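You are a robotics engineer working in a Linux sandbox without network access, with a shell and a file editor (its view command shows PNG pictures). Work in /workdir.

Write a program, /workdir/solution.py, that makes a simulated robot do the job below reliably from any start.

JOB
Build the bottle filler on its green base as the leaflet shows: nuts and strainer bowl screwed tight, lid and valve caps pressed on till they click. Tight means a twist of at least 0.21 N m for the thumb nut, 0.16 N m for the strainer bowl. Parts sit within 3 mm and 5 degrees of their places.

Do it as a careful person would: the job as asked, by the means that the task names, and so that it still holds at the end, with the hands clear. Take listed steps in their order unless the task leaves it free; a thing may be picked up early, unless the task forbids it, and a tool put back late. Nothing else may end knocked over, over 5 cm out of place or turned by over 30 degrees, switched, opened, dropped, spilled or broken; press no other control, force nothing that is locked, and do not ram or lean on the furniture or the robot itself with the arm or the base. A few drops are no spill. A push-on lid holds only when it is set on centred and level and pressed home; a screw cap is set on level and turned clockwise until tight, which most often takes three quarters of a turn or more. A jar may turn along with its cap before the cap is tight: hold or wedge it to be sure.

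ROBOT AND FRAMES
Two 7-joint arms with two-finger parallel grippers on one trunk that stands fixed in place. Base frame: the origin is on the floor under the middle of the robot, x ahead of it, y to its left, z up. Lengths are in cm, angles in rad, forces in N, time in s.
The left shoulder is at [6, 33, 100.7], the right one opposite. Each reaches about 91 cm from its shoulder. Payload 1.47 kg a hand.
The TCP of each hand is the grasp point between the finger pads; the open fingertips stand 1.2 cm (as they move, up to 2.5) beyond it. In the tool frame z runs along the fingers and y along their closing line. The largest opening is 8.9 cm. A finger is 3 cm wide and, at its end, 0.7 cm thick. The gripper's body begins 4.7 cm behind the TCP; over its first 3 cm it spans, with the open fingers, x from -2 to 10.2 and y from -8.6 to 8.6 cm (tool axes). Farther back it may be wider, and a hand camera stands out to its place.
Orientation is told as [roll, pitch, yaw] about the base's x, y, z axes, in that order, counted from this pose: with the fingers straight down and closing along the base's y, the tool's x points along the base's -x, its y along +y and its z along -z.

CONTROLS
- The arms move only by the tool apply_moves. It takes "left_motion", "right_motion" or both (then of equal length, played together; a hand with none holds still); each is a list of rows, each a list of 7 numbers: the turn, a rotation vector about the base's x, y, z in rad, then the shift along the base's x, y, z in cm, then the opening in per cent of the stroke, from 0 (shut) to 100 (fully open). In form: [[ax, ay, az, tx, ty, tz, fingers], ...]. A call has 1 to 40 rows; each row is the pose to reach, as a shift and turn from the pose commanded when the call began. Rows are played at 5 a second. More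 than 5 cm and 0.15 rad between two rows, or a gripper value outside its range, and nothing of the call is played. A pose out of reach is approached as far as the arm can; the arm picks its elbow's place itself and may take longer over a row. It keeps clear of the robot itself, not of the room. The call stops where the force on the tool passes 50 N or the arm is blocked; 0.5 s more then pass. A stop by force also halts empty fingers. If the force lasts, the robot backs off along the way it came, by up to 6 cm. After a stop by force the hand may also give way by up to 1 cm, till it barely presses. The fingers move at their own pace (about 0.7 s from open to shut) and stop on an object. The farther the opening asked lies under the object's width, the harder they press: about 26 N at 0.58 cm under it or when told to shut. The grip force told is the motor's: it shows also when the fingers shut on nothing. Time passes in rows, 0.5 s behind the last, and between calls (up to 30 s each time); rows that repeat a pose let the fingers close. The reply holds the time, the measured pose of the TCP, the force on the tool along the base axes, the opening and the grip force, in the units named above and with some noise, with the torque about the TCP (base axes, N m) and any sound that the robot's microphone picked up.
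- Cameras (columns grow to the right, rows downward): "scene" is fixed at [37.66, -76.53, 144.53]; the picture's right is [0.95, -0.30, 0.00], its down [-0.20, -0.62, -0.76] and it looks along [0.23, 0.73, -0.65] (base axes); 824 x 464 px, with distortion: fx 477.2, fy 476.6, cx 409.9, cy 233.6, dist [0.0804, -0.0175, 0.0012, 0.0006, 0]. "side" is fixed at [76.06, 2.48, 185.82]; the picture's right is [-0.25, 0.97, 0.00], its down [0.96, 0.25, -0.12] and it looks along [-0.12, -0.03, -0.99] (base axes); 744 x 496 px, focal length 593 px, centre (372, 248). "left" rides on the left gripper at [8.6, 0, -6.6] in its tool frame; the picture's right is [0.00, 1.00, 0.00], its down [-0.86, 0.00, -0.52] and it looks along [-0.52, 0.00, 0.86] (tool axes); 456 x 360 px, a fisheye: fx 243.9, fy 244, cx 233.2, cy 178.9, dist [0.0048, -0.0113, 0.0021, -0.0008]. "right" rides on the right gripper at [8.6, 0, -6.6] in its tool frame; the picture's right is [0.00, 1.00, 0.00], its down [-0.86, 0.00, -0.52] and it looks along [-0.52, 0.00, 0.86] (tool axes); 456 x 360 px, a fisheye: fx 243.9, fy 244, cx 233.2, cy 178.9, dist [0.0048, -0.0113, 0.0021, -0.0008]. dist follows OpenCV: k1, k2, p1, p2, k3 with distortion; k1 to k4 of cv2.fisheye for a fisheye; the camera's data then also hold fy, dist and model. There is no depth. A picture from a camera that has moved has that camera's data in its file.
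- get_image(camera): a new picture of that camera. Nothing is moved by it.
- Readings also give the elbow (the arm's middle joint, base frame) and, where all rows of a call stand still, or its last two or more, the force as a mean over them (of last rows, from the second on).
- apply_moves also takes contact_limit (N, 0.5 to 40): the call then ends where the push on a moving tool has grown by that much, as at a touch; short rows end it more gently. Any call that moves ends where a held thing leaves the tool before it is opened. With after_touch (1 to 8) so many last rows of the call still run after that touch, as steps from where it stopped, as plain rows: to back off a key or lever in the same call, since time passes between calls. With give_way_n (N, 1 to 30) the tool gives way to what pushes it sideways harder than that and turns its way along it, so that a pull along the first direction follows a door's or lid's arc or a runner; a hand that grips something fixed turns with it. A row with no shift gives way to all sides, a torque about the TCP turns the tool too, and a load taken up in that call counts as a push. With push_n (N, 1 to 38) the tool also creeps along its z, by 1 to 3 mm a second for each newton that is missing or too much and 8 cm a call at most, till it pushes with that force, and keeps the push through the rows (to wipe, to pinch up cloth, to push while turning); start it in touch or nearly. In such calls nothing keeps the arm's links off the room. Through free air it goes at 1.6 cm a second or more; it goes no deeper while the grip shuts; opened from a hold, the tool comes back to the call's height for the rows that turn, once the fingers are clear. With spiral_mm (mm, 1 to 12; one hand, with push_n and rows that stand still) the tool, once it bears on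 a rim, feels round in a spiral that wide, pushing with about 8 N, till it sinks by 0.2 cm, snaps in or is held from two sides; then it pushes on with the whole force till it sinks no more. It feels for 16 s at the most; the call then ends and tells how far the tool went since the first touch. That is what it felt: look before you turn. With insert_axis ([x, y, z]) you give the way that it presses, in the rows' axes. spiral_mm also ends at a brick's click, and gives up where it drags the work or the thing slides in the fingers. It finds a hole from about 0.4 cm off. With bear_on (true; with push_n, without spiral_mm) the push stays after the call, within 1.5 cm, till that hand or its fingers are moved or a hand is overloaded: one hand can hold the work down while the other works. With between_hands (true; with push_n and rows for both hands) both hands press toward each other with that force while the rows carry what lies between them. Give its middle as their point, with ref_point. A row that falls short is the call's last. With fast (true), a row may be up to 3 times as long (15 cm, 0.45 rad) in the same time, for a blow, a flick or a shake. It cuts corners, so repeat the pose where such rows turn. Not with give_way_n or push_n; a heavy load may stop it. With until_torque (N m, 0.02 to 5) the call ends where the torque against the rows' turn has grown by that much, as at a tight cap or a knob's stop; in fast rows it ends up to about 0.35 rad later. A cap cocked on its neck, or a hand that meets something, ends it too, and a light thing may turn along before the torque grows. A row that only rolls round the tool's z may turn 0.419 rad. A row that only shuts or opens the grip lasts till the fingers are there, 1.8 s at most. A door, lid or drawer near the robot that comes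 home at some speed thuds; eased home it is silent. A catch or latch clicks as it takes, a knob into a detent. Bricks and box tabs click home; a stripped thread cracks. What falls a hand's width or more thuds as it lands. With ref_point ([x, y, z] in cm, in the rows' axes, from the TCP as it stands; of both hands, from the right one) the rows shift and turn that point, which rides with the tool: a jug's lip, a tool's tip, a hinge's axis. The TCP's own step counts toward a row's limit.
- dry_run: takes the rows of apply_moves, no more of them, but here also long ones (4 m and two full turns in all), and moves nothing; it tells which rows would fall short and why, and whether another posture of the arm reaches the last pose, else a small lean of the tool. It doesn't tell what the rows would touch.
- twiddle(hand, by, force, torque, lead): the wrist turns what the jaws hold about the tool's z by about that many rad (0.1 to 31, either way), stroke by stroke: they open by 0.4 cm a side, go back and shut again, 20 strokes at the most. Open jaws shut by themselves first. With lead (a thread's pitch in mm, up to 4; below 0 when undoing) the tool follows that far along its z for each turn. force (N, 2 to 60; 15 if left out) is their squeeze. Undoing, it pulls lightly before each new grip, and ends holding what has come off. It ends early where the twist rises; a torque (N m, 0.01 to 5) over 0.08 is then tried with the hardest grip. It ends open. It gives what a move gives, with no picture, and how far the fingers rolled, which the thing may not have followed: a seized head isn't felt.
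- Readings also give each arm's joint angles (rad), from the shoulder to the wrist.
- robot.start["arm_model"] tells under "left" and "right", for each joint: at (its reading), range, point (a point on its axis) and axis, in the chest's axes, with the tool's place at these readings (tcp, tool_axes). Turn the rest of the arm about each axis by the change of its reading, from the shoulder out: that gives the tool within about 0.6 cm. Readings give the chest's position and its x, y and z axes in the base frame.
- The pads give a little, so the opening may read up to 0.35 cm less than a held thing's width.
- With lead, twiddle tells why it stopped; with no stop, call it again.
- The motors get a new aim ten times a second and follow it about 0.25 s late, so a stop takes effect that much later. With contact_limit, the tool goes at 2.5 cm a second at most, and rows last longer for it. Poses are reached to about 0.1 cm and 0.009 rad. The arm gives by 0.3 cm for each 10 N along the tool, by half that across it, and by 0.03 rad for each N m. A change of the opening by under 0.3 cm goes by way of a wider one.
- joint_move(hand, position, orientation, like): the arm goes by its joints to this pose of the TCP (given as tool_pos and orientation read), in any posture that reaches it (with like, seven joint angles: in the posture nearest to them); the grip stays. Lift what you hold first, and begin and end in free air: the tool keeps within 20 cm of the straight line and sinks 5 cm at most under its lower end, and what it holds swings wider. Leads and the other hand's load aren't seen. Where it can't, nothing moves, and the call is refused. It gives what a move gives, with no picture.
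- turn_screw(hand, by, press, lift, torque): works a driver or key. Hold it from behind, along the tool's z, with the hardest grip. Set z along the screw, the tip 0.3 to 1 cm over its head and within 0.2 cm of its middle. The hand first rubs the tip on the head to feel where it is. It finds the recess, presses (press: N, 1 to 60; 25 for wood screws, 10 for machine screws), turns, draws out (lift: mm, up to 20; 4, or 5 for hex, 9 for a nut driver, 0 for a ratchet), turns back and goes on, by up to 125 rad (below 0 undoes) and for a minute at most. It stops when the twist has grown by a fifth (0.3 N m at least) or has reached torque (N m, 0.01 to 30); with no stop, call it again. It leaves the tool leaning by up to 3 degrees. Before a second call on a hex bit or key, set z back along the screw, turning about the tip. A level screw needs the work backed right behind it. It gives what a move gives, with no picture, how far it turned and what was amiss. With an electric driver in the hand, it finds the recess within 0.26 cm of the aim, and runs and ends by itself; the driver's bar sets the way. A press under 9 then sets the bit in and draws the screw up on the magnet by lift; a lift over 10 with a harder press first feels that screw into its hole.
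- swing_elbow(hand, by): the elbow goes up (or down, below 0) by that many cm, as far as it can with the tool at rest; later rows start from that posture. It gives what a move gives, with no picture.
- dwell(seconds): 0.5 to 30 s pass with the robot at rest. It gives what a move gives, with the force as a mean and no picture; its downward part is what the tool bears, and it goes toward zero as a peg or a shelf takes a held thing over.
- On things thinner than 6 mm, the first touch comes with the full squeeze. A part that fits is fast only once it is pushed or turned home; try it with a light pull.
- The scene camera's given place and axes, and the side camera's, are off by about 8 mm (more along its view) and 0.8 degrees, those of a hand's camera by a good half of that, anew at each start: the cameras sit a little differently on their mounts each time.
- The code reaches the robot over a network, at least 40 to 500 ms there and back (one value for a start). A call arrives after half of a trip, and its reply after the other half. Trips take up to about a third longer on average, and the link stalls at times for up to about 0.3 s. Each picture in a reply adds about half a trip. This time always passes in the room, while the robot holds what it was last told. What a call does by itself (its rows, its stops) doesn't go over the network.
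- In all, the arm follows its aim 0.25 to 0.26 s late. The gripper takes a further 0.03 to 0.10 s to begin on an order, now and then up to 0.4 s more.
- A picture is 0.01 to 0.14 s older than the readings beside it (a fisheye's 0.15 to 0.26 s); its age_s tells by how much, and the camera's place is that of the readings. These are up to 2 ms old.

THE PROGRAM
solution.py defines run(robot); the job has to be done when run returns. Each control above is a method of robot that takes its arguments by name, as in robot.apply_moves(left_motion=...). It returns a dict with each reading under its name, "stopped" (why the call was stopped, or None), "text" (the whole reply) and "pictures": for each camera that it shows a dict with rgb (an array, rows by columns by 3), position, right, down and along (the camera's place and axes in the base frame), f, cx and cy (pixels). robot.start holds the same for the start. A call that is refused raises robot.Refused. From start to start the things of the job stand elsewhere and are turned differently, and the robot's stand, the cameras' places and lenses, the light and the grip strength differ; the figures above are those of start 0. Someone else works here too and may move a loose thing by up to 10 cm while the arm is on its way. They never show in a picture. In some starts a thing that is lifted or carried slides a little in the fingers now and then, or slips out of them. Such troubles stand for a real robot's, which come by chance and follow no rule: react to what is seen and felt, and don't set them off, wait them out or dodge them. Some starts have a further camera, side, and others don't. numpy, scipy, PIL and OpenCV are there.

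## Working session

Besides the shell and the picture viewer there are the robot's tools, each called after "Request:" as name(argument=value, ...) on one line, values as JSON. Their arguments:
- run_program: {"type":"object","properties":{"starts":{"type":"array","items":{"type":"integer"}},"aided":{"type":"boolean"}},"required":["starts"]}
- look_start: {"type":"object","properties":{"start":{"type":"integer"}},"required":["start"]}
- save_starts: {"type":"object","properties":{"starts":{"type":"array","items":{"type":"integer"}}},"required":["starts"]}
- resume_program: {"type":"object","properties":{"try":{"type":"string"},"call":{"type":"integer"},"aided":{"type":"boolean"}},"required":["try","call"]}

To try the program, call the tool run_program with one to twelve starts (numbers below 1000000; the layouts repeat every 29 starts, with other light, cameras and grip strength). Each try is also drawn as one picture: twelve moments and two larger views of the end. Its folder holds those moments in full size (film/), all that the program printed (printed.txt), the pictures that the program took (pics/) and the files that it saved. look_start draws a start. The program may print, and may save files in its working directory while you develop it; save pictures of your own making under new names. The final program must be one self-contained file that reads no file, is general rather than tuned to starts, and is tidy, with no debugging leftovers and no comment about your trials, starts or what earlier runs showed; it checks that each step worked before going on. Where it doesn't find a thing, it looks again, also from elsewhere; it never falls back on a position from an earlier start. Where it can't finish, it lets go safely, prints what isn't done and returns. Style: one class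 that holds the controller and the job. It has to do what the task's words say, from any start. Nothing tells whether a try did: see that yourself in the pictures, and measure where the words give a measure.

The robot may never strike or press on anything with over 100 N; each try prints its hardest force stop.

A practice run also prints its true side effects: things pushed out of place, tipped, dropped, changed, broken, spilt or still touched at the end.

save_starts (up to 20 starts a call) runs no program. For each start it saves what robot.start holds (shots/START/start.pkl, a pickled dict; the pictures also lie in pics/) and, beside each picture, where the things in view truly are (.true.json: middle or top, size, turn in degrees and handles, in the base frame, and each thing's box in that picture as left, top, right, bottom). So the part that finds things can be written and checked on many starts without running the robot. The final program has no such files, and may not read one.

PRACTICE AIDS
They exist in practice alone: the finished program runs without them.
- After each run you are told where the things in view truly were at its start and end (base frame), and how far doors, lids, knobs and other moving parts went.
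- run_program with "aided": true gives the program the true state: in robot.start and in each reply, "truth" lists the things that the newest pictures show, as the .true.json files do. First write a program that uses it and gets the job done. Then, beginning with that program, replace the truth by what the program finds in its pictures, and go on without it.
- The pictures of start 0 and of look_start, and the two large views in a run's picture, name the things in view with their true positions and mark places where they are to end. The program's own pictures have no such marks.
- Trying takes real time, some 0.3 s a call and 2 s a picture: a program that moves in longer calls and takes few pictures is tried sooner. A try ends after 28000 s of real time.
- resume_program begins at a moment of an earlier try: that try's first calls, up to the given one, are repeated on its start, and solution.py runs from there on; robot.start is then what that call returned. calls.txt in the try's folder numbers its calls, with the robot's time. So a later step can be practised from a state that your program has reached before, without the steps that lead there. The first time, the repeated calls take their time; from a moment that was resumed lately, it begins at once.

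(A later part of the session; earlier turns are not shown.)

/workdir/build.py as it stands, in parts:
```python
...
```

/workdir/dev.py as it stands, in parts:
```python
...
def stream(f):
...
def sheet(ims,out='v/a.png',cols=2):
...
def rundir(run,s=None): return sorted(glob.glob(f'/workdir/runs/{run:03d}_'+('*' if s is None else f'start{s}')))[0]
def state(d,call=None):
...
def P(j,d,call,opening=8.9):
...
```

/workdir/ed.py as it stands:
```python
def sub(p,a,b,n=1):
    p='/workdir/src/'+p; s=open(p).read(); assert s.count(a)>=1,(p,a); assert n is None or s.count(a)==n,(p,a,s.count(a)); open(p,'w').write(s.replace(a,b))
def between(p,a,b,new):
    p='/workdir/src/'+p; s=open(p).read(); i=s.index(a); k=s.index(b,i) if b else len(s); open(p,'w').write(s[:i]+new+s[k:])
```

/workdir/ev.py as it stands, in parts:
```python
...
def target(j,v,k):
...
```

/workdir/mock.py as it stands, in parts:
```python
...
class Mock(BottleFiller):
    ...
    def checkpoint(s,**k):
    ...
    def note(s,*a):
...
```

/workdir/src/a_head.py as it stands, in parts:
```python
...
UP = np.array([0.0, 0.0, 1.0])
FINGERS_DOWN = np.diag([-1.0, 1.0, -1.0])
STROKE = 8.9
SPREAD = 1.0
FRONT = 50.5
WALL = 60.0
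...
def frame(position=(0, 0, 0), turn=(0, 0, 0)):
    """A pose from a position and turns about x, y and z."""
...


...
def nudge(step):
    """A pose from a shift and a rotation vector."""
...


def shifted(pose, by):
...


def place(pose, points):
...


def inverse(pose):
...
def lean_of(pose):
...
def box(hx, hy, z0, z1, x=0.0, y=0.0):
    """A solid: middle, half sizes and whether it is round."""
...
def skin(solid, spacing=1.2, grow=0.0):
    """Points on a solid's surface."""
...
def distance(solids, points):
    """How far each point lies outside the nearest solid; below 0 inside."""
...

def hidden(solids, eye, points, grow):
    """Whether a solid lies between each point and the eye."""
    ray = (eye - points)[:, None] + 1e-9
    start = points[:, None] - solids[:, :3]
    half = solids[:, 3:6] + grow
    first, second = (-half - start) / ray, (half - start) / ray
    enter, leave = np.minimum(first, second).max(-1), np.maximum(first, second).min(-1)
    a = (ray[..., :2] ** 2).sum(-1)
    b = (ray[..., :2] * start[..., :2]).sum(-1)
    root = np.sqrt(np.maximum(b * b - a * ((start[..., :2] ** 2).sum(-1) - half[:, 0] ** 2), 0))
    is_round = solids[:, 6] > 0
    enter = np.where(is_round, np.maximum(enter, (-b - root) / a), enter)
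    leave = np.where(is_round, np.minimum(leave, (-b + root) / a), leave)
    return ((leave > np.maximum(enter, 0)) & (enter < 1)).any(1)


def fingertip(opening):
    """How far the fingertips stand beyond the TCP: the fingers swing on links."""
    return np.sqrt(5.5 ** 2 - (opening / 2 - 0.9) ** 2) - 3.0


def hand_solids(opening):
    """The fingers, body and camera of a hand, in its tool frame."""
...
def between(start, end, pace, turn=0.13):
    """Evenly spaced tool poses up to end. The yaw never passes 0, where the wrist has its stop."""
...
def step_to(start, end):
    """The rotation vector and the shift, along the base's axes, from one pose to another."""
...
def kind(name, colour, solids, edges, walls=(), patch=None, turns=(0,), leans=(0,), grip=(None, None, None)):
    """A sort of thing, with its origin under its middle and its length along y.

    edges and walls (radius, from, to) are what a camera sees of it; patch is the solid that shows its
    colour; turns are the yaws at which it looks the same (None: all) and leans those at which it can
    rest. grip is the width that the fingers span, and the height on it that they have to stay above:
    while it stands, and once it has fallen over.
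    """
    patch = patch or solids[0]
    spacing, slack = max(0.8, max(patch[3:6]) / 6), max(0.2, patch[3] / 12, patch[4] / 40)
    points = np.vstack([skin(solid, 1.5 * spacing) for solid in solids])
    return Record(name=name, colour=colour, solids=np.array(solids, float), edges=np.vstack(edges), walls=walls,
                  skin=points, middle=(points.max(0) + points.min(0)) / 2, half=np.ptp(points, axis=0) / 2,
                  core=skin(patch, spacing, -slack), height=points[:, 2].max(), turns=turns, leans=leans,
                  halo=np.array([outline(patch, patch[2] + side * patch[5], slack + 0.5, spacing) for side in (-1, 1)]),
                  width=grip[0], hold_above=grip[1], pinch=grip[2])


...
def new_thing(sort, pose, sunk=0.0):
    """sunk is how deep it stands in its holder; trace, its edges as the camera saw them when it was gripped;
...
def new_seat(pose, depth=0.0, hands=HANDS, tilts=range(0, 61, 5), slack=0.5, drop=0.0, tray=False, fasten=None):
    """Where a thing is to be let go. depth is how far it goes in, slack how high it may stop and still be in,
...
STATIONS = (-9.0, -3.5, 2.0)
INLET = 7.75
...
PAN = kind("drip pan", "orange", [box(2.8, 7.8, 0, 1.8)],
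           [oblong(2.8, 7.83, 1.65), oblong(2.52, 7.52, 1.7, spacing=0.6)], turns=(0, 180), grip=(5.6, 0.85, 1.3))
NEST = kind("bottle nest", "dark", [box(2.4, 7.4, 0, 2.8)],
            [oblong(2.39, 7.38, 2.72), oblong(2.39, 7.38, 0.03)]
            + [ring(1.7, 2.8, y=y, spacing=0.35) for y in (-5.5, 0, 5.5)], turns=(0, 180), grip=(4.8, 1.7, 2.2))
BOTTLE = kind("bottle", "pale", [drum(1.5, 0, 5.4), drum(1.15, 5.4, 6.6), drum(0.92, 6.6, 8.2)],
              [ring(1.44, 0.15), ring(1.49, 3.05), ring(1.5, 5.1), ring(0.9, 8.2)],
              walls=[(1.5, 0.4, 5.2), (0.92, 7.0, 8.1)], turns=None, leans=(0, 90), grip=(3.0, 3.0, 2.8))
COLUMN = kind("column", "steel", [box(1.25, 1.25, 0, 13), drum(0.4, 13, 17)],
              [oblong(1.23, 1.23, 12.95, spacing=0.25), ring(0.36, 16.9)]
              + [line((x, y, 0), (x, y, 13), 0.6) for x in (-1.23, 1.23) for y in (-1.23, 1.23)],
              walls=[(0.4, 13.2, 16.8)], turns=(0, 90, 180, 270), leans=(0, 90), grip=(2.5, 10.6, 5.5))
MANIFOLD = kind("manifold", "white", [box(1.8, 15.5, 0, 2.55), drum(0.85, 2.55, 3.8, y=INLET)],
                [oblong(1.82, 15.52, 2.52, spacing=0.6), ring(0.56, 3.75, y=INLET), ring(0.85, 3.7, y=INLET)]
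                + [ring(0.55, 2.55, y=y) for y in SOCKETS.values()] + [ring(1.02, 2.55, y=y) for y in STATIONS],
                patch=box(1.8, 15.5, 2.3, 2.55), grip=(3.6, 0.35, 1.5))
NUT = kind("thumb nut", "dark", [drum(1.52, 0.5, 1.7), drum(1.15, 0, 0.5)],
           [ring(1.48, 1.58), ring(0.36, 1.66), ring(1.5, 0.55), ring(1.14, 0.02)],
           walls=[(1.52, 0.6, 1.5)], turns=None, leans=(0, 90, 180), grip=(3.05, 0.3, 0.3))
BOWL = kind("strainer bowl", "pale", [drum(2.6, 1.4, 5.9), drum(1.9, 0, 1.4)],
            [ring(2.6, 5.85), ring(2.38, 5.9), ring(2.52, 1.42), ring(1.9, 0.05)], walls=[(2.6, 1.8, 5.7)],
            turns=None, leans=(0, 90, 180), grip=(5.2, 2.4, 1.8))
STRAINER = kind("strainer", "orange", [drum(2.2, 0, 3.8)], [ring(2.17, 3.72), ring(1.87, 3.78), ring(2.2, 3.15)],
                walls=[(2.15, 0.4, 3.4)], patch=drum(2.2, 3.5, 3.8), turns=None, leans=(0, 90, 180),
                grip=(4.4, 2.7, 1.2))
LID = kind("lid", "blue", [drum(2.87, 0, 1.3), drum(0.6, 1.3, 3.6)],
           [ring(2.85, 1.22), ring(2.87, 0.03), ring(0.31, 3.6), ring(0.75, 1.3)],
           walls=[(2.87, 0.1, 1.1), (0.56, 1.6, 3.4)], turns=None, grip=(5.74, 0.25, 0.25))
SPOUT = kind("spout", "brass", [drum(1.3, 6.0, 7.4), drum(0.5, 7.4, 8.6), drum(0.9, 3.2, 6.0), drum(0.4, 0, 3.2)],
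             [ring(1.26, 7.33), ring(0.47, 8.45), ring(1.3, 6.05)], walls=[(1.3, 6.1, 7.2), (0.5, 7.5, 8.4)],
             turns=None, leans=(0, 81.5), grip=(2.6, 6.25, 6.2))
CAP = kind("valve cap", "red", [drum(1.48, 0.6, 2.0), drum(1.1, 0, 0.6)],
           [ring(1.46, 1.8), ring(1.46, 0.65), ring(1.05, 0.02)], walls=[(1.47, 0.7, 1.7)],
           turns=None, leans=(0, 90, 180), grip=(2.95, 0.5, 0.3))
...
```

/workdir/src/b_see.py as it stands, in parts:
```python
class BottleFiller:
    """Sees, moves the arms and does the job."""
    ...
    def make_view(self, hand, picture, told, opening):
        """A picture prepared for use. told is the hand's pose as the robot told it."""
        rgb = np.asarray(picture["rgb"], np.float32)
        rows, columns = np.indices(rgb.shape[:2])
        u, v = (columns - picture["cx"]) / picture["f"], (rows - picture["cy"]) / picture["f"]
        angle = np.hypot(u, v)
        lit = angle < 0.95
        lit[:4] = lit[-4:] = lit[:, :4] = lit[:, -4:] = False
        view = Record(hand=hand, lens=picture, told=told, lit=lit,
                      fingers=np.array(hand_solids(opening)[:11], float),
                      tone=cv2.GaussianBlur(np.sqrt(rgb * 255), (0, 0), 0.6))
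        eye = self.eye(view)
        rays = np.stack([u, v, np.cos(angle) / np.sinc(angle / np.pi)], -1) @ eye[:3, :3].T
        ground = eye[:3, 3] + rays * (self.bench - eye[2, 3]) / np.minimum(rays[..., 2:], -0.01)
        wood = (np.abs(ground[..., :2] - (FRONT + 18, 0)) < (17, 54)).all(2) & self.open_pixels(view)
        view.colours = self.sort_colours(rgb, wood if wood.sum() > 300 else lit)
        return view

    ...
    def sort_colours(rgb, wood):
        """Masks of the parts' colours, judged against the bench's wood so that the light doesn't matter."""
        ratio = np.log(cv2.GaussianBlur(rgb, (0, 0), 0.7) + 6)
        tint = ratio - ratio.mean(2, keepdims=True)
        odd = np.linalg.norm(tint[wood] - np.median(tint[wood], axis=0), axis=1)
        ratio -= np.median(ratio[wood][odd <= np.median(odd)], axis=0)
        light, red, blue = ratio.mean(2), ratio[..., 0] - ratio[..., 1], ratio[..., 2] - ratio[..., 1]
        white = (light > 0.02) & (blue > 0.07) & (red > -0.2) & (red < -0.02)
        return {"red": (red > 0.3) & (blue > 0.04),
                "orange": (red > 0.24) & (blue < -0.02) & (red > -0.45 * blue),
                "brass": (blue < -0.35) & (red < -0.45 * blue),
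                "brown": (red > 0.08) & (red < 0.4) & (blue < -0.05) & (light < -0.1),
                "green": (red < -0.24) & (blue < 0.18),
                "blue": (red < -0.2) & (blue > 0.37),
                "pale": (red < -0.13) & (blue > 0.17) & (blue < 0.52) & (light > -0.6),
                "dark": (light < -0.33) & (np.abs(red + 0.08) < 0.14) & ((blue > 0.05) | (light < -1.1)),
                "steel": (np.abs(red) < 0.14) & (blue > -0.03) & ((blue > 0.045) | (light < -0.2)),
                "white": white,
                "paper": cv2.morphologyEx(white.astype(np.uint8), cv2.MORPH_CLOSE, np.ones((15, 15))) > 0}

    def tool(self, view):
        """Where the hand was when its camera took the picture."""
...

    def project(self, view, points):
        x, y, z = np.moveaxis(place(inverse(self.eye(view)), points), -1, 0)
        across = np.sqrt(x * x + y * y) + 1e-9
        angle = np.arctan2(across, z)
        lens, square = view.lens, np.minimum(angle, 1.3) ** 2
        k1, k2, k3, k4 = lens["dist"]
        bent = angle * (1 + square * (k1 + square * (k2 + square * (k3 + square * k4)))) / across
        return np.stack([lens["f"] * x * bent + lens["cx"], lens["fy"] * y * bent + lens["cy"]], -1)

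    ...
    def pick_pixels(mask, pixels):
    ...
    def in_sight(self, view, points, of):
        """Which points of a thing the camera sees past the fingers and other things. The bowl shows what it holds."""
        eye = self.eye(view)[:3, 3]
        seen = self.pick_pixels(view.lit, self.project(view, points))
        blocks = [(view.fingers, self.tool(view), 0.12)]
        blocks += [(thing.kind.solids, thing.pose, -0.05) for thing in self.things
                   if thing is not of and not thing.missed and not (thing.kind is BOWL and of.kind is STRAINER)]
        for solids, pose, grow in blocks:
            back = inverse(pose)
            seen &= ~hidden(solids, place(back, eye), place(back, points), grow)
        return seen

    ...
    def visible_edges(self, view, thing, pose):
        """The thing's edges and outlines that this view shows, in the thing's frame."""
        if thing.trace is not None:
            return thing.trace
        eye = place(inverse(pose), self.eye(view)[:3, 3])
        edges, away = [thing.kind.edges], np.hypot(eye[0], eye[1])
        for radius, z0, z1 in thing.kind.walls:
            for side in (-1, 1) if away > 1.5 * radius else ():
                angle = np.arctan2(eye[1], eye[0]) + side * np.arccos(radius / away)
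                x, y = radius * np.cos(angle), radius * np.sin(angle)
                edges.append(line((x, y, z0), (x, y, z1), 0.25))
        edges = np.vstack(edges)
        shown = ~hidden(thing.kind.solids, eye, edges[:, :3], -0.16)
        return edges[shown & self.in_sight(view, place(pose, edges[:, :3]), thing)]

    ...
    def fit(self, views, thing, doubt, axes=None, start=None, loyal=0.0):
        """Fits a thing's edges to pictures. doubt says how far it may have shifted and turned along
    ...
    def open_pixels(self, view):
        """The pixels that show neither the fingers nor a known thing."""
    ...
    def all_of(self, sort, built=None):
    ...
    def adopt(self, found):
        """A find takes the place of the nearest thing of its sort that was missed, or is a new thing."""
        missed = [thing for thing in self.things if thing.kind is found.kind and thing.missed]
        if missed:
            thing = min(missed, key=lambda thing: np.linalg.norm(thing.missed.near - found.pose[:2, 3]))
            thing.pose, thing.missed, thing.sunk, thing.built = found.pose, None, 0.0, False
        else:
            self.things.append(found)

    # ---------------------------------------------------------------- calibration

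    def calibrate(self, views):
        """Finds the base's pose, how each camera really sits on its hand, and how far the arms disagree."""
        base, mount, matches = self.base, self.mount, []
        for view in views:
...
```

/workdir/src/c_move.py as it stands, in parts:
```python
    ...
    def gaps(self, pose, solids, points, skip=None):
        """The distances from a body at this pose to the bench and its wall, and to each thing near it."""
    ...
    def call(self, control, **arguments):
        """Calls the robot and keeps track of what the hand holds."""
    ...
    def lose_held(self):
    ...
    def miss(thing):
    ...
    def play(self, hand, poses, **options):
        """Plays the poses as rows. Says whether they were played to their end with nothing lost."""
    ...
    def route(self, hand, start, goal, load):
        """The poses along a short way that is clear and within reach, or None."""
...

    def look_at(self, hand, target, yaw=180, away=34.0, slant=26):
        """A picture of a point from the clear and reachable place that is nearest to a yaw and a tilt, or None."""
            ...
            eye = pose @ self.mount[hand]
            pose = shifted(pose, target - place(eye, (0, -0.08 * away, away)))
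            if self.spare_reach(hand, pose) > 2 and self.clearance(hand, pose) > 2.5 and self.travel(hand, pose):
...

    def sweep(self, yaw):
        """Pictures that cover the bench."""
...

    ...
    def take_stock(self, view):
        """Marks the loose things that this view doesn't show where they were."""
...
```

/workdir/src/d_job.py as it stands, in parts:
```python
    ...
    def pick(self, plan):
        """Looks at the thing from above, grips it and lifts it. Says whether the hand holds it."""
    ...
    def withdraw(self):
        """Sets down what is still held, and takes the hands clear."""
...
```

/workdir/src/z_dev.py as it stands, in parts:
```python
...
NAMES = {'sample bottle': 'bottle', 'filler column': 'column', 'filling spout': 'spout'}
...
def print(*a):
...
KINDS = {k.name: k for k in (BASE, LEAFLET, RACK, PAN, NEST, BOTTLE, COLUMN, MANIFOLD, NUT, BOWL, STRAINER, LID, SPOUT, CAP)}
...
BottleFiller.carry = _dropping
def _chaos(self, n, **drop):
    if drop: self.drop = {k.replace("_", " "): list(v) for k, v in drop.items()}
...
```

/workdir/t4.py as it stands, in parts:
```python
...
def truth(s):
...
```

View /workdir/v/a.png

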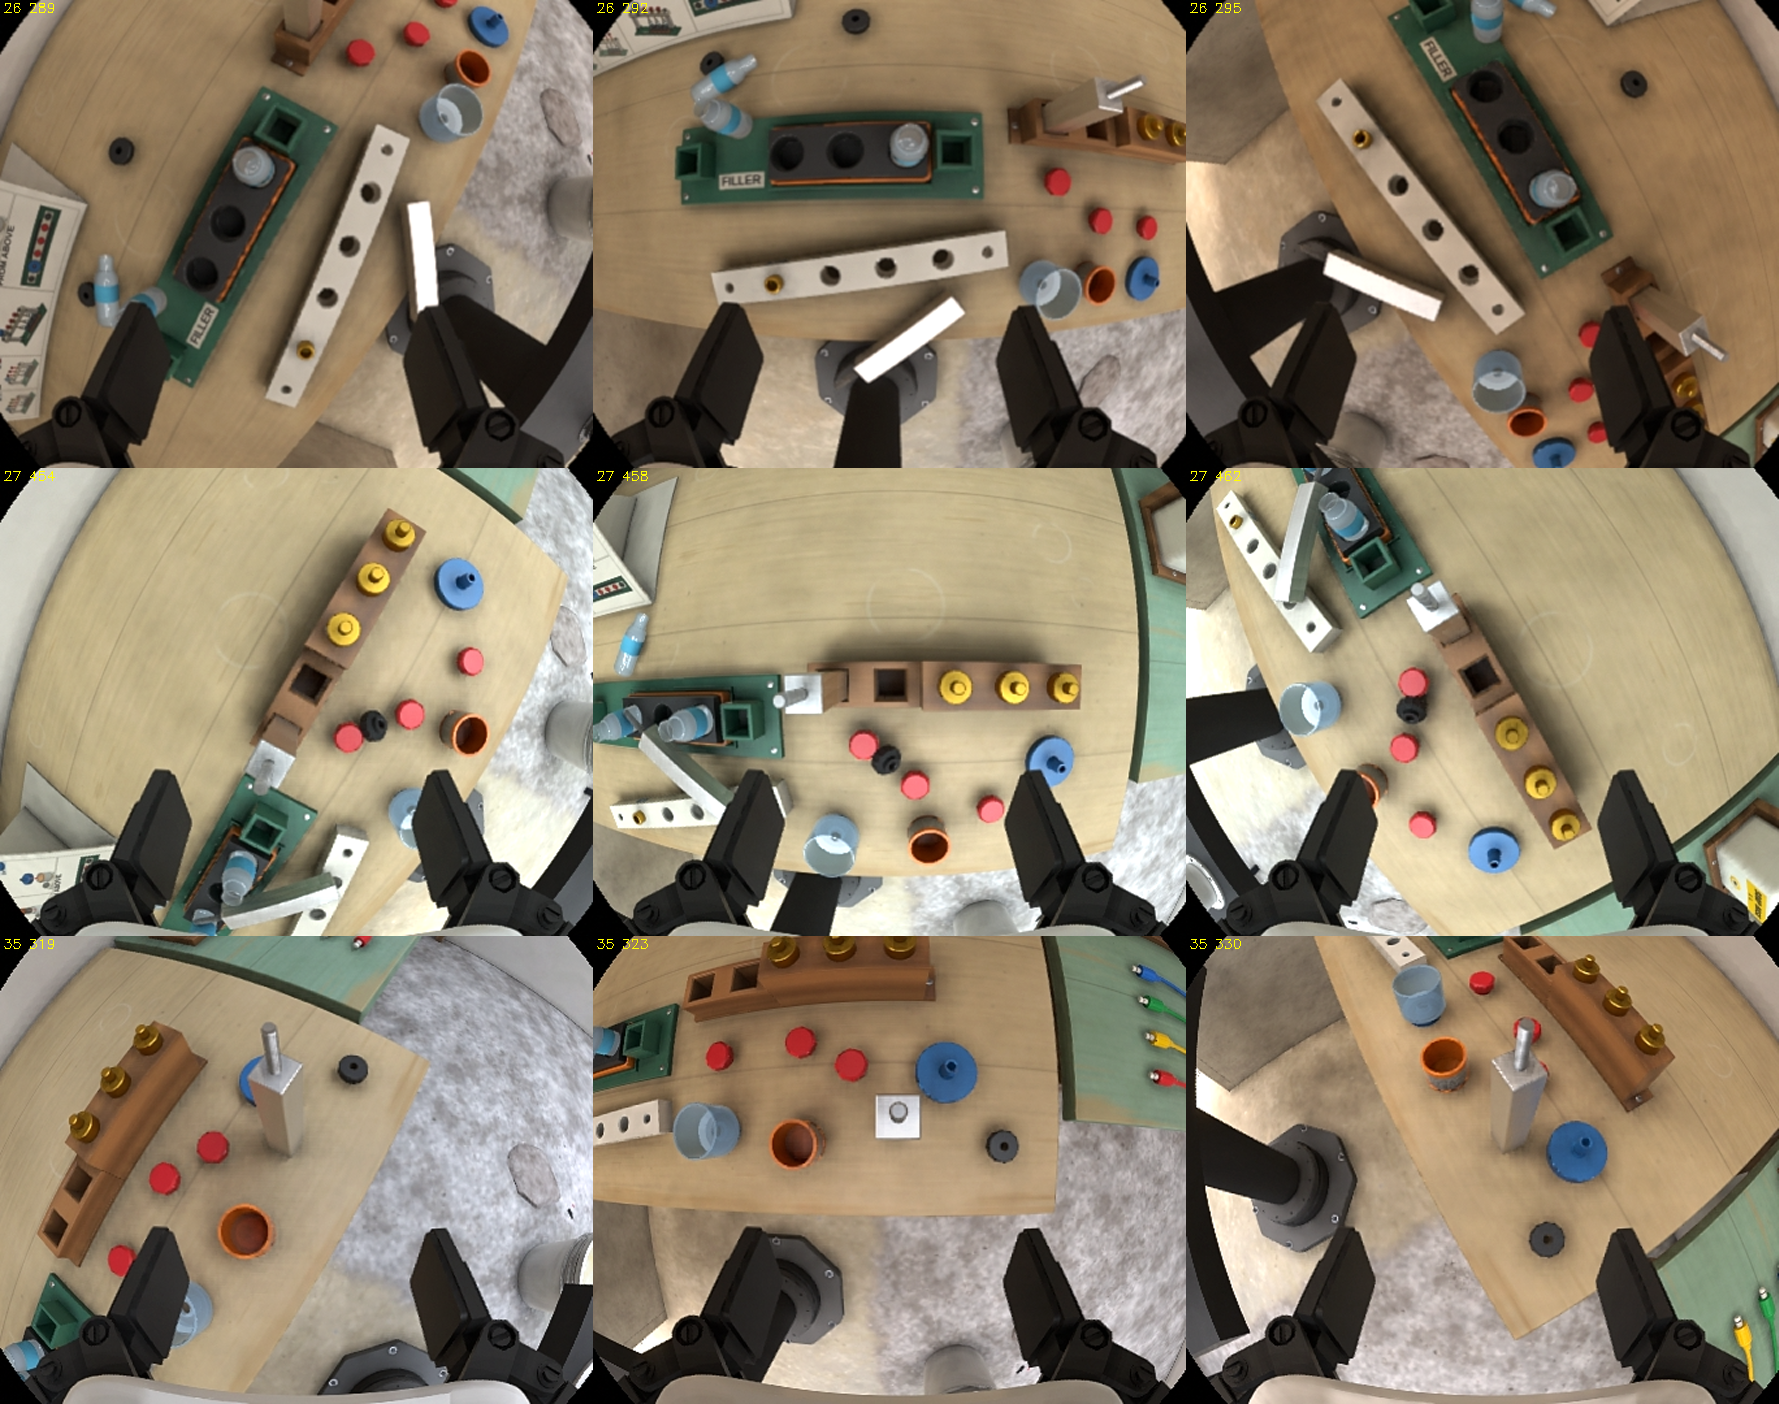

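```bash
cd /workdir; rm -rf /tmp/src_v6; cp -r src /tmp/src_v6; cat > e1.py <<'E'
from ed import *
between('a_head.py','def hidden(','def fingertip(','''def blocked(solids, eye, points, grow):
    """The share of the way from each point to the eye that lies behind a solid; 0 where the way is free."""
    ray = (eye - points)[:, None] + 1e-9
    start = points[:, None] - solids[:, :3]
    half = solids[:, 3:6] + grow
    first, second = (-half - start) / ray, (half - start) / ray
    enter, leave = np.minimum(first, second).max(-1), np.maximum(first, second).min(-1)
    a = (ray[..., :2] ** 2).sum(-1)
    b = (ray[..., :2] * start[..., :2]).sum(-1)
    root = np.sqrt(np.maximum(b * b - a * ((start[..., :2] ** 2).sum(-1) - half[:, 0] ** 2), 0))
    is_round = solids[:, 6] > 0
    enter = np.where(is_round, np.maximum(enter, (-b - root) / a), enter)
    leave = np.where(is_round, np.minimum(leave, (-b + root) / a), leave)
    return np.where((leave > np.maximum(enter, 0)) & (enter < 1), leave, 0).max(1)


''')
sub('b_see.py','seen &= ~hidden(solids, place(back, eye), place(back, points), grow)','seen &= blocked(solids, place(back, eye), place(back, points), grow) == 0')
sub('b_see.py','shown = ~hidden(thing.kind.solids, eye, edges[:, :3], -0.16)','shown = blocked(thing.kind.solids, eye, edges[:, :3], -0.16) == 0')
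between('b_see.py','        view = Record(hand=hand, lens=picture','        view.colours =','''        view = Record(hand=hand, lens=picture, told=told, lit=lit,
                      rays=np.stack([u, v, np.cos(angle) / np.sinc(angle / np.pi)], -1),
                      fingers=np.array(hand_solids(opening)[:11], float),
                      tone=cv2.GaussianBlur(np.sqrt(rgb * 255), (0, 0), 0.6))
        wood = self.on_bench(self.ground(view)) & self.open_pixels(view)
''')
sub('b_see.py','''    def project(self, view, points):''','''    def ground(self, view):
        """Where the ray of each pixel meets the plane of the bench."""
        eye = self.eye(view)
        rays = view.rays @ eye[:3, :3].T
        return eye[:3, 3] + rays * (self.bench - eye[2, 3]) / np.minimum(rays[..., 2:], -0.01)

    @staticmethod
    def on_bench(points):
        return (np.abs(points[..., :2] - (FRONT + 20, 0)) < (19.5, 54)).all(-1)

    def project(self, view, points):''')
sub('b_see.py','''    # ---------------------------------------------------------------- calibration
''','''    # ---------------------------------------------------------------- finding what has fallen

    def backdrop(self, view, colour):
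        """For every third pixel: how far it sees until it meets something known, and whether that is a thing
        against which this colour would stand out."""
        eye, ground, colour = self.eye(view)[:3, 3], self.ground(view)[1::3, 1::3], colour[1::3, 1::3]
        covers = [(view.fingers, self.tool(view))]
        covers += [(thing.kind.solids, thing.pose) for thing in self.things if not thing.missed]
        shares = [np.where(self.on_bench(ground), 0, 1e-6)]
        for solids, pose in covers:
            back = inverse(pose)
            shares.append(blocked(solids, place(back, eye), place(back, ground).reshape(-1, 3), 0.15).reshape(colour.shape))
        front, plain = np.argmax(shares, 0), view.lit[1::3, 1::3].copy()
        for index, share in enumerate(shares):
            shown = (front == index) & (share > 0) & plain
            if colour[shown].sum() > (0.2 if index else 0.04) * shown.sum():
                plain &= cv2.dilate(shown.astype(np.uint8), np.ones((3, 3))) == 0
        return np.linalg.norm(ground - eye, axis=2) * (1 - np.max(shares, 0)), plain

    def colour_votes(self, views, sort, points):
        """How far the views agree that there is something of this sort's colour at each point, from -1 to 1."""
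        votes, count = 0, 1
        for view in views:
            colour = view.colours[sort.colour]
            depth, plain = self.backdrop(view, colour)
            pixels = self.project(view, points)
            third = (pixels - 1) / 3
            seen = self.pick_pixels(plain, third) & self.pick_pixels(view.lit, pixels)
            seen &= np.linalg.norm(points - self.eye(view)[:3, 3], axis=-1) < self.pick_pixels(depth, third) + 0.3
            votes, count = votes + seen * self.pick_pixels(cv2.blur(2.0 * colour - 1, (3, 3)), pixels), count + seen
        return votes / count

    def guesses(self, views, sort):
        """Rough poses, at any height and lean, in which such a thing fills what the views show of its colour."""
        corner, step = np.array([FRONT - 6, -WALL, self.bench - 0.75]), 0.5
        grid = corner + step * np.moveaxis(np.indices((100, 240, 52)), 0, -1)
        votes = self.colour_votes(views, sort, grid)
        votes[:, :, 0] = -1
        shell = sort.shell[self.random.permutation(len(sort.shell))[:120]]
        inner, outer = (shell[:, :3] + by * shell[:, 3:] - sort.middle for by in (-0.25, 0.8))

        def score(turns, middles):
            def at(points):
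                cells = np.rint((points @ turns.transpose(0, 2, 1) + (middles - corner)[:, None]) / step).astype(int)
                return votes.flat[np.ravel_multi_index(np.moveaxis(cells, -1, 0), votes.shape, mode="clip")]

            upward = turns[:, 2] @ shell[:, 3:].T
            weight = np.clip(upward + (-0.3 if sort.colour in ("white", "steel") else 1.2), 0, 1)
            return (at(inner) * weight).sum(1) / weight.sum(1) - 0.5 * np.maximum(at(outer), 0).mean(1)

        odds = np.maximum(votes, 0).ravel() ** 6
        if not odds.any():
            return []
        count = 30000
        turns = Rotation.random(count, self.random).as_matrix()
        rests = np.column_stack([self.random.choice(sort.leans, count // 2), 360 * self.random.random(count // 2)])
        turns[:count // 2] = Rotation.from_euler("yz", rests, degrees=True).as_matrix()
        middles = grid.reshape(-1, 3)[self.random.choice(len(odds), count, p=odds / odds.sum())]
        middles -= (turns @ inner[self.random.integers(len(inner), size=count), :, None])[..., 0]
        scores, found = score(turns, middles), []
        while scores.max() > -0.1 and len(found) < 4:
            near = np.linalg.norm(middles - middles[scores.argmax()], axis=1) < 1 + sort.half.max()
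            turn, middle, rank = turns[near], middles[near], scores[near]
            for spread in 0.75 ** np.arange(7):
                kept = self.random.choice(np.argsort(-rank)[:25], 1500)
                noise = spread * self.random.normal(size=(1500, 6))
                turn = Rotation.from_rotvec(noise[:, :3] * 0.8 / (2 + sort.half.max())).as_matrix() @ turn[kept]
                middle = middle[kept] + 0.6 * noise[:, 3:]
                rank = score(turn, middle)
            pose = nudge([*middle[rank.argmax()], *Rotation.from_matrix(turn[rank.argmax()]).as_rotvec()])
            found.append((rank.max(), pose @ frame(-sort.middle)))
            scores[near] = -1
        return sorted(found, key=lambda guess: -guess[0])

    # ---------------------------------------------------------------- calibration
''')
sub('a_head.py','''    points = np.vstack([skin(solid, 1.5 * spacing) for solid in solids])
''','''    points = np.vstack([skin(solid, 1.5 * spacing) for solid in solids])
''')
sub('a_head.py','''                  core=skin(patch''','''                  shell=shell(solids), core=skin(patch''')
sub('a_head.py','''def fingertip(opening):''','''def shell(solids):
    """Points spread evenly over the outside of some solids, each with its outward direction."""
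    solids = np.array(solids, float)
    low, high = (solids[:, :3] - solids[:, 3:6]).min(0), (solids[:, :3] + solids[:, 3:6]).max(0)
    points = np.random.default_rng(0).uniform(low - 0.1, high + 0.1, (20000, 3))
    points = points[np.abs(distance(solids, points) - 0.05) < 0.05]
    slopes = distance(solids, points[:, None] + 0.01 * np.eye(3)) - distance(solids, points)[:, None]
    return np.hstack([points, slopes / 0.01])


def fingertip(opening):''')
sub('b_see.py','''"steel": (np.abs(red) < 0.14) & (blue > -0.03) & ((blue > 0.045) | (light < -0.2)),''','''"steel": (np.abs(red + 0.06) < 0.16) & (blue > 0.045) & (light > -0.3),''')
E
python3 e1.py; cat > cases.py <<'E'
from dev import *
# (run,start,call of the drop,kind,views)
OLD=[(24,36,598,CAP),(24,38,None,CAP),(24,32,None,BOTTLE),(24,29,197,NUT),(24,35,316,COLUMN),(23,26,144,BOTTLE),(23,26,169,BOTTLE),(23,26,284,COLUMN),(23,27,385,NUT),(23,27,450,COLUMN),(23,27,294,BOTTLE)]
def old(r,s,n,sort,k=3):
    d=rundir(r,s)
    if n is None: n=[int(l.split()[0][1:]) for l in open(d+'/log.txt') if l[0]=='#' and ' slipped ' in l][-1]
    j=state(d,n+3); j.held=None
    V=[v for v in sorted(stream(d+'/views.pkl')) if v>n][:k]
    T=stream(d+'/truth.pkl'); tr=[t for v in V for t in T[v] if NAMES.get(t['name'],t['name'])==sort.name]
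    for t in j.things:
        t.trace=None
        if t.kind is sort and not t.missed:
            c=place(t.pose,(0,0,sort.height/2))
            if min(np.linalg.norm(c-x['centre']) for x in tr)>0.5 and not t.built: j.miss(t)
    tr={tuple(x['centre']):(x['yaw']+90,x['tilt']) for x in tr if all(np.linalg.norm(place(t.pose,(0,0,sort.height/2))-x['centre'])>0.5 for t in j.all_of(sort) if not t.missed)}
    return j,[P(j,d,v) for v in V],tr
def desc(sort,p):
    z=p[:3,2]; return '%s head %.0f lean %.0f'%(place(p,(0,0,sort.height/2)).round(1),np.degrees(np.arctan2(z[1],z[0])),lean_of(p))
if __name__=='__main__':
  for c in OLD:
    j,views,tr=old(*c); t0=time.time(); g=j.guesses(views,c[3])
    print(c[:3],c[3].name,tr,'%.1fs'%(time.time()-t0))
    for s,p in g: print('     %.2f'%s,desc(c[3],p))
E
export OMP_NUM_THREADS=1 OPENBLAS_NUM_THREADS=1; python3 cases.py
```

```text
(24, 36, 598) valve cap {(65.3, -34.9, 75.5): (-29.0, 90)} 7.1s
     0.59 [ 65.2 -35.2  75.4] head 3 lean 85
     0.59 [ 65.3 -35.2  75.4] head 5 lean 86
     0.00 [ 65.6 -49.   88.2] head 168 lean 9
     0.00 [ 64.8 -54.   87. ] head -19 lean 156
(24, 38, None) valve cap {(67.0, -20.3, 75.5): (54.0, 90)} 6.6s
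     0.71 [ 65.3 -32.9  75.1] head -96 lean 57
     0.68 [ 65.2 -33.3  75. ] head 58 lean 97
     0.63 [ 67.1 -20.4  75.3] head 48 lean 88
     0.61 [ 67.1 -20.4  75.1] head 51 lean 86
(24, 32, None) bottle {(56.5, 17.3, 75.5): (-5.0, 90)} 6.3s
     0.52 [56.1 17.4 75. ] head 172 lean 100
     0.45 [56.6 16.1 77.5] head -84 lean 29
     0.05 [ 42.8 -15.4  86.1] head -138 lean 20
     0.03 [44.5 -8.7 86.2] head 146 lean 95
(24, 29, 197) thumb nut {(68.5, 25.1, 74.8): (247.0, 180)} 6.2s
     0.71 [68.4 25.1 75. ] head 36 lean 72
     0.70 [68.4 25.2 74.9] head 29 lean 74
     0.31 [88.8 34.8 85. ] head -39 lean 37
     0.26 [86.2 34.2 76.8] head -81 lean 25
(24, 35, 316) column {(58.5, -42.2, 82.5): (0.0, 0)} 6.2s
     0.73 [ 60.  -42.8  69.8] head 13 lean 161
     0.65 [ 54.9 -46.3  81.7] head -168 lean 172
     0.63 [ 56.7 -46.2  87.4] head 125 lean 11
     0.49 [ 57.8 -43.4 101. ] head -110 lean 177
(23, 26, 144) bottle {(79.2, 12.3, 75.5): (114.0, 90)} 6.0s
     0.64 [78.6 11.5 77.5] head -147 lean 20
     0.60 [79.  12.2 75.8] head -74 lean 76
     0.51 [77.4  9.8 81.8] head -139 lean 22
     0.33 [48.8 -2.4 77.7] head 13 lean 38
(23, 26, 169) bottle {(73.3, 9.5, 79.1): (44.0, 0)} 6.8s
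     0.72 [73.3  9.7 79.1] head -113 lean 15
     0.69 [73.   9.  81.4] head -121 lean 14
     0.64 [73.7 10.3 77.2] head 62 lean 155
     0.48 [72.6  7.9 85.6] head -124 lean 8
(23, 26, 284) column {(49.3, -6.7, 75.2): (257.0, 90)} 6.7s
     0.75 [ 52.5 -13.4  69.8] head -168 lean 16
     0.74 [68.   6.3 77.8] head 151 lean 11
     0.74 [58.8 -9.7 82.9] head -143 lean 16
     0.56 [66.9 11.8 67.3] head 100 lean 168
(23, 27, 385) thumb nut {(65.2, -27.3, 75.7): (48.0, 136)} 5.5s
     0.51 [ 65.1 -27.2  75. ] head 62 lean 76
     0.50 [ 65.1 -27.5  75.6] head 67 lean 48
     0.47 [ 64.9 -27.7  76.3] head 53 lean 72
     0.41 [ 64.2 -29.9  80.5] head 11 lean 86
(23, 27, 450) column {(65.1, -4.1, 79.0): (270.0, 82)} 5.1s
     0.75 [66.1  2.9 66.6] head -12 lean 162
     0.74 [67.9  1.1 68.5] head -16 lean 159
     0.73 [ 57.3 -35.2  72.1] head -59 lean 12
     0.67 [65.9 -5.9 81.1] head -92 lean 48
(23, 27, 294) bottle {(78.6, 5.6, 75.5): (-32.0, 90), (72.3, 20.3, 78.1): (-9.0, 0)} 4.4s
     0.67 [72.3 19.9 77.8] head -94 lean 20
     0.65 [78.5  5.7 77.7] head 136 lean 14
     0.59 [78.1  6.  79. ] head 142 lean 15
     0.58 [72.3 19.2 80.7] head -95 lean 18
```

```bash
cd /workdir; cat > e1.py <<'E'
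from ed import *
between('b_see.py','    def guesses(self','    # ---------------------------------------------------------------- calibration','''    def guesses(self, views, sort):
        """Rough poses, at any height and lean, in which such a thing fills what the views show of its colour.
        Each comes with its score, and with whether it is one of the thing's rests."""
        corner, step = np.array([FRONT - 6, -WALL, self.bench - 0.75]), 0.5
        grid = corner + step * np.moveaxis(np.indices((100, 240, 52)), 0, -1)
        votes = self.colour_votes(views, sort, grid)
        votes[:, :, 0] = -1
        shell = sort.shell[:120]
        inner, outer = (shell[:, :3] + by * shell[:, 3:] - sort.middle for by in (-0.25, 0.8))

        def score(turns, middles):
            def at(points):
                cells = np.rint((points @ turns.transpose(0, 2, 1) + (middles - corner)[:, None]) / step).astype(int)
                return votes.flat[np.ravel_multi_index(np.moveaxis(cells, -1, 0), votes.shape, mode="clip")]

            weight = np.clip(turns[:, 2] @ shell[:, 3:].T + (0 if sort.colour in ("white", "steel") else 1.2), 0, 1)
            filled = (at(inner) * weight).sum(1) / (0.5 * weight.sum(1) + 10)
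            return filled - np.maximum(at(outer), 0).mean(1) - 0.01 * (middles[:, 2] - self.bench)

        def rests(count):
            angles = np.column_stack([self.random.choice(sort.leans, count), 360 * self.random.random(count)])
            return angles, Rotation.from_euler("yz", angles, degrees=True).as_matrix()

        def pose_of(turn, middle):
            return nudge([*middle, *Rotation.from_matrix(turn).as_rotvec()]) @ frame(-sort.middle)

        odds, found = np.maximum(votes, 1e-3).ravel() ** 6, []
        turns = np.vstack([rests(15000)[1], Rotation.random(15000, self.random).as_matrix()])
        middles = grid.reshape(-1, 3)[self.random.choice(len(odds), len(turns), p=odds / odds.sum())]
        middles -= (turns @ inner[self.random.integers(len(inner), size=len(turns)), :, None])[..., 0]
        scores = score(turns, middles)
        for _ in range(5):
            near = np.linalg.norm(middles - middles[scores.argmax()], axis=1) < 1 + sort.half.max()
            turn, middle, rank = turns[near], middles[near], scores[near]
            scores[near] = -9
            for spread in 0.75 ** np.arange(7):
                kept = self.random.choice(np.argsort(-rank)[:25], 1500)
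                noise = spread * self.random.normal(size=(1500, 6))
                turn = Rotation.from_rotvec(noise[:, :3] * 0.8 / (2 + sort.half.max())).as_matrix() @ turn[kept]
                middle = middle[kept] + 0.6 * noise[:, 3:]
                rank = score(turn, middle)
            best, turn, middle = rank.max(), turn[rank.argmax()], middle[rank.argmax()]
            found += [(best, pose_of(turn * flip, middle), False) for flip in FLIPS[:2 if sort.turns is None else 4]]
            angles, turn = rests(12000)
            middle = middle + self.random.normal(size=(len(turn), 3)) * (0.3 + sort.half.max() / 15)
            rank, bins = score(turn, middle), angles[:, 0] + angles[:, 1] // 30 * (sort.turns is not None or angles[:, 0] % 180 > 0)
            for index in (np.where(bins == each, rank, -9).argmax() for each in np.unique(bins)):
                found.append((rank[index], pose_of(turn[index], middle[index]), True))
        best = max(guess[0] for guess in found)
        return sorted((guess for guess in found if guess[0] > max(0.1, 0.6 * best)), key=lambda guess: -guess[0])

    def judged(self, views, thing, at_rest):
        """Fits a guess to the pictures, and marks it down as far as it would float or sink into something."""
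        def gap(pose):
            return self.gaps(pose, thing.kind.solids, thing.kind.skin).min()

        spin = 0.15 * (thing.kind.turns is not None or 1 < lean_of(thing.pose) < 179 or not at_rest)
        doubt = np.array([0.4, 0.4, 0.4, 0.15 * (not at_rest), 0.15 * (not at_rest), spin])
        result = self.fit(views, thing, doubt)
        over_bench = place(result.pose, thing.kind.skin)[:, 2].min() - self.bench
        if at_rest and over_bench < 0.5:
            result.pose, doubt[2] = shifted(result.pose, -over_bench * UP), 0
        result = self.fit(views, thing, 0.6 * doubt, start=result.pose)
        result.worth = result.agree + 0.05 * at_rest - 0.3 * max(0.0, abs(gap(result.pose)) - 0.25) - 10 / (result.count + 10)
        return result

    def find_fallen(self, views, sort):
        """The likeliest fit of such a thing that isn't known yet, however it lies, or None."""
        tried, results = [], []
        for score, pose, at_rest in self.guesses(views, sort):
            if len(tried) < 36 and not any(at_rest == rest and np.abs(step_to(pose, other) * (2, 2, 2, 1, 1, 1)).max() < 0.5 for other, rest in tried):
                tried.append((pose, at_rest))
                results.append(self.judged(views, new_thing(sort, pose), at_rest))
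                results[-1].score, results[-1].at_rest = score, at_rest
        results.sort(key=lambda result: -result.worth - 0.2 * result.score)
        self.results = results
        return results[0] if results and results[0].worth > 0.45 else None

''')
sub('a_head.py','''STROKE = 8.9
''','''FLIPS = ((1, 1, 1), (1, -1, -1), (-1, -1, 1), (-1, 1, -1))
STROKE = 8.9
''')
sub('c_move.py','''    def look_at(self, hand, target, yaw=180, away=34.0, slant=26):''','''    def look_at(self, hand, target, yaw=180, away=34.0, slant=26, high=0.08):''')
sub('c_move.py','''place(eye, (0, -0.08 * away, away))''','''place(eye, (0, -high * away, away))''')
sub('c_move.py','''    def sweep(self, yaw):''','''    def look_round(self, target, away):
        """Pictures of a point from above and, at a slant, from three sides."""
        hand = "left" if target[1] > 0 else "right"
        views = [self.look_at(hand, target, yaw, away, slant, high)
                 for yaw, slant, high in ((90, 55, 0.25), (180, 25, 0.08), (180, 55, 0.25), (270, 55, 0.25))]
        return [view for view in views if view]

    def sweep(self, yaw):''')
between('z_dev.py','def _chaos(','def _chaos(','''def _scatter(self, names, seed=0):
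    rnd = np.random.default_rng(seed)
    nominal = {PAN: ([-3.5], 1), NEST: ([-3.5], 1.4), BOTTLE: (STATIONS, 1.8), COLUMN: ((13.5, -13.5), 1), MANIFOLD: ([0], 14), NUT: ((13.5, -13.5), 16.55),
               BOWL: ([INLET], 16.55), STRAINER: ([INLET], 19.85), LID: ([INLET], 21.65), SPOUT: (STATIONS, 10.55), CAP: (STATIONS, 17.95)}
    for name in names:
        sort = KINDS[name.replace("_", " ")]
        try:
            ys, z = nominal[sort]
            seat = new_seat(self.base.pose @ frame((0, rnd.choice(ys), z)), {COLUMN: 3.2, SPOUT: 6.0, BOTTLE: 2.4, MANIFOLD: 4}.get(sort, 1.3))
            plan = next(filter(None, (self.plan(t, seat) for t in self.all_of(sort, built=False) if lean_of(t.pose) < 5 and not hasattr(t, "dropped"))), None)
            if not plan or not self.pick(plan):
                print("no pick", name); self.things = [t for t in self.things if not t.missed]; continue
            hand, thing = plan.hand, plan.thing
            thing.dropped = True
            path = self.route(hand, self.aim[hand], shifted(seat.pose @ plan.turn, UP * (seat.depth + 0.8)) @ inverse(self.held.grip), self.held)
            k = max(1, int(rnd.uniform(0.05, 0.85) * len(path)))
            if k > 3: self.play(hand, path[:k - 3])
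            part = path[max(0, k - 3):k + 3]
            if self.held:
                rows = [[*step_to(self.aim[hand], p).tolist(), 100 * (self.opening[hand] if i < len(part) - 4 else thing.kind.width + 1.2) / STROKE] for i, p in enumerate(part)]
                self.call("apply_moves", **{hand + "_motion": rows})
            if self.held: self.lose_held()
            n0 = self.robot.n
            views = self.look_round(np.array([max(thing.missed.near[0], FRONT + 6), thing.missed.near[1], self.bench + 2]), 28.0)
            for view in views: self.take_stock(view)
            self.note("CASE", name, n0); self.checkpoint()
            for other in [thing] + self.things:
                if other.missed:
                    result = self.find_fallen(views, other.kind)
                    if result:
                        self.adopt(new_thing(other.kind, result.pose)); self.note("found", other, result)
                    else: self.note("NOT FOUND", other)
        except Exception:
            import traceback; print("Trace %d " % self.robot.n + name + " " + traceback.format_exc()[-300:])
            if self.held: self.withdraw()
        self.things = [t for t in self.things if not t.missed]
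BottleFiller.scatter = _scatter
''')
sub('a_head.py','''turns=None, grip=(5.74, 0.25, 0.25))''','''turns=None, leans=(0, 90, 136), grip=(5.74, 0.25, 0.25))''')
sub('a_head.py','''patch=box(1.8, 15.5, 2.3, 2.55), grip''','''patch=box(1.8, 15.5, 2.3, 2.55), leans=(0, 90, 180, 270), grip''')
E
python3 e1.py; cat >> cases.py <<'E'
    t0=time.time(); j.find_fallen(views,c[3]); print('  %d fits %.1fs'%(len(j.results),time.time()-t0))
    for r in j.results[:3]: print('     s%.2f a%.2f w%.2f n%d %d'%(r.score,r.agree,r.worth,r.count,r.at_rest),desc(c[3],r.pose))
E
sed -i "s/    for s,p in g: print.*//; s/g=j.guesses(views,c\[3\])/pass/" cases.py; export OMP_NUM_THREADS=1 OPENBLAS_NUM_THREADS=1; python3 cases.py
```

```text
(24, 36, 598) valve cap {(65.3, -34.9, 75.5): (-29.0, 90)} 0.0s
  16 fits 11.4s
     s0.86 a0.82 w0.84 n287 1 [ 65.4 -35.   75.4] head -31 lean 90
     s0.87 a0.81 w0.83 n287 1 [ 65.4 -35.   75.4] head -31 lean 90
     s0.95 a0.81 w0.77 n289 0 [ 65.4 -34.9  75.6] head -31 lean 89
(24, 38, None) valve cap {(67.0, -20.3, 75.5): (54.0, 90)} 0.0s
  36 fits 19.5s
     s1.01 a0.89 w0.90 n242 1 [ 65.3 -33.   75. ] head 0 lean 0
     s0.99 a0.89 w0.90 n239 1 [ 65.3 -33.   75. ] head 0 lean 0
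     s1.01 a0.80 w0.81 n276 1 [ 67.  -20.2  75.5] head 54 lean 90
(24, 32, None) bottle {(56.5, 17.3, 75.5): (-5.0, 90)} 0.0s
  6 fits 13.1s
     s0.76 a0.80 w0.77 n360 0 [56.5 17.2 75.6] head 174 lean 94
     s0.65 a0.74 w0.76 n360 1 [56.4 17.3 75.5] head 175 lean 90
     s0.53 a0.74 w0.77 n360 1 [56.4 17.3 75.5] head 175 lean 90
(24, 29, 197) thumb nut {(68.5, 25.1, 74.8): (247.0, 180)} 0.0s
  19 fits 17.4s
     s0.92 a0.93 w0.94 n262 1 [68.5 25.1 74.9] head 0 lean 0
     s0.94 a0.93 w0.94 n262 1 [68.5 25.1 74.9] head 0 lean 0
     s0.95 a0.74 w0.76 n328 1 [68.5 25.1 74.9] head -178 lean 180
(24, 35, 316) column {(58.5, -42.2, 82.5): (0.0, 0)} 0.0s
  28 fits 22.4s
     s0.29 a0.81 w0.83 n393 1 [ 58.5 -42.2  82.4] head 0 lean 0
     s0.30 a0.80 w0.83 n393 1 [ 58.5 -42.2  82.4] head 0 lean 0
     s0.29 a0.80 w0.83 n393 1 [ 58.5 -42.2  82.4] head 0 lean 0
(23, 26, 144) bottle {(79.2, 12.3, 75.5): (114.0, 90)} 0.0s
  4 fits 9.6s
     s0.97 a0.65 w0.55 n480 0 [78.7 11.  77.8] head -163 lean 23
     s0.88 a0.52 w0.50 n348 0 [78.2 11.3 78.5] head -141 lean 25
     s0.88 a0.56 w0.38 n215 0 [78.4 10.9 78.8] head 46 lean 158
(23, 26, 169) bottle {(73.3, 9.5, 79.1): (44.0, 0)} 0.0s
  11 fits 11.0s
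     s1.08 a0.87 w0.86 n458 1 [73.3  9.5 79.4] head 0 lean 0
     s0.98 a0.86 w0.86 n461 1 [73.3  9.5 79.4] head 0 lean 0
     s1.14 a0.87 w0.83 n460 0 [73.3  9.5 79.4] head -10 lean 1
(23, 26, 284) column {(49.3, -6.7, 75.2): (257.0, 90)} 0.0s
  4 fits 10.3s
     s0.64 a0.49 w-0.77 n406 0 [ 55.  -11.9  77.6] head -6 lean 32
     s0.64 a0.50 w-0.83 n407 0 [ 55.1 -12.1  77.5] head -2 lean 30
     s0.64 a0.57 w-0.84 n246 0 [ 56.1 -13.1  77.2] head -121 lean 158
(23, 27, 385) thumb nut {(65.2, -27.3, 75.7): (48.0, 136)} 0.0s
  30 fits 21.2s
     s0.88 a0.92 w0.88 n210 0 [ 65.3 -26.9  75.3] head -118 lean 71
     s0.68 a0.83 w0.84 n227 1 [ 65.  -27.3  75.5] head 27 lean 90
     s0.68 a0.83 w0.84 n226 1 [ 65.2 -27.4  75.5] head 87 lean 90
(23, 27, 450) column {(65.1, -4.1, 79.0): (270.0, 82)} 0.0s
  25 fits 20.0s
     s0.56 a0.71 w0.68 n411 0 [ 68.2 -10.   84.6] head -48 lean 39
     s0.56 a0.71 w0.67 n252 0 [ 68.  -10.   84.4] head 128 lean 141
     s0.56 a0.67 w0.63 n267 0 [ 67.7 -10.2  84.3] head 139 lean 142
(23, 27, 294) bottle {(78.6, 5.6, 75.5): (-32.0, 90), (72.3, 20.3, 78.1): (-9.0, 0)} 0.0s
  11 fits 12.1s
     s0.76 a0.83 w0.86 n461 1 [72.4 20.3 78.1] head 0 lean 0
     s0.82 a0.82 w0.85 n460 1 [72.4 20.3 78.1] head 0 lean 0
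     s1.08 a0.77 w0.75 n473 0 [72.3 20.4 78.5] head -81 lean 10
```

```bash
cd /workdir; export OMP_NUM_THREADS=1 OPENBLAS_NUM_THREADS=1; python3 build.py "j.upto(3); j.scatter('bottle thumb_nut bottle column valve_cap spout strainer lid strainer_bowl manifold bottle column thumb_nut spout valve_cap'.split(), int(j.reading['time_s']*10))"; python3 - <<'E'
from dev import *
d=rundir(24,29); V=[v for v in sorted(stream(d+'/views.pkl')) if 185<v<240]; print(V)
j=state(d,230)
ims=[]
for k in V[:12]:
    v=P(j,d,k); t=new_thing(NUT,frame((68.49,25.13,74.0)))
    im=np.clip((v.lens['rgb'][:,:,::-1]/255.)**0.6*300,0,255).astype(np.uint8)
    u=j.project(v,place(t.pose,(0,0,1))); dd=np.linalg.norm(j.eye(v)[:3,3]-t.pose[:3,3]); w=int(1500/dd)
    c=cv2.resize(cv2.getRectSubPix(im,(w,w),(float(u[0]),float(u[1]))),(280,280),interpolation=cv2.INTER_CUBIC); cv2.putText(c,'%d %.0f'%(k,dd),(3,12),0,.45,(0,255,255),1); ims.append(c)
sheet(ims,cols=6)
E
```

```text
[188, 193, 195, 205, 211, 214, 217, 222, 224, 227, 230, 234, 239]
```

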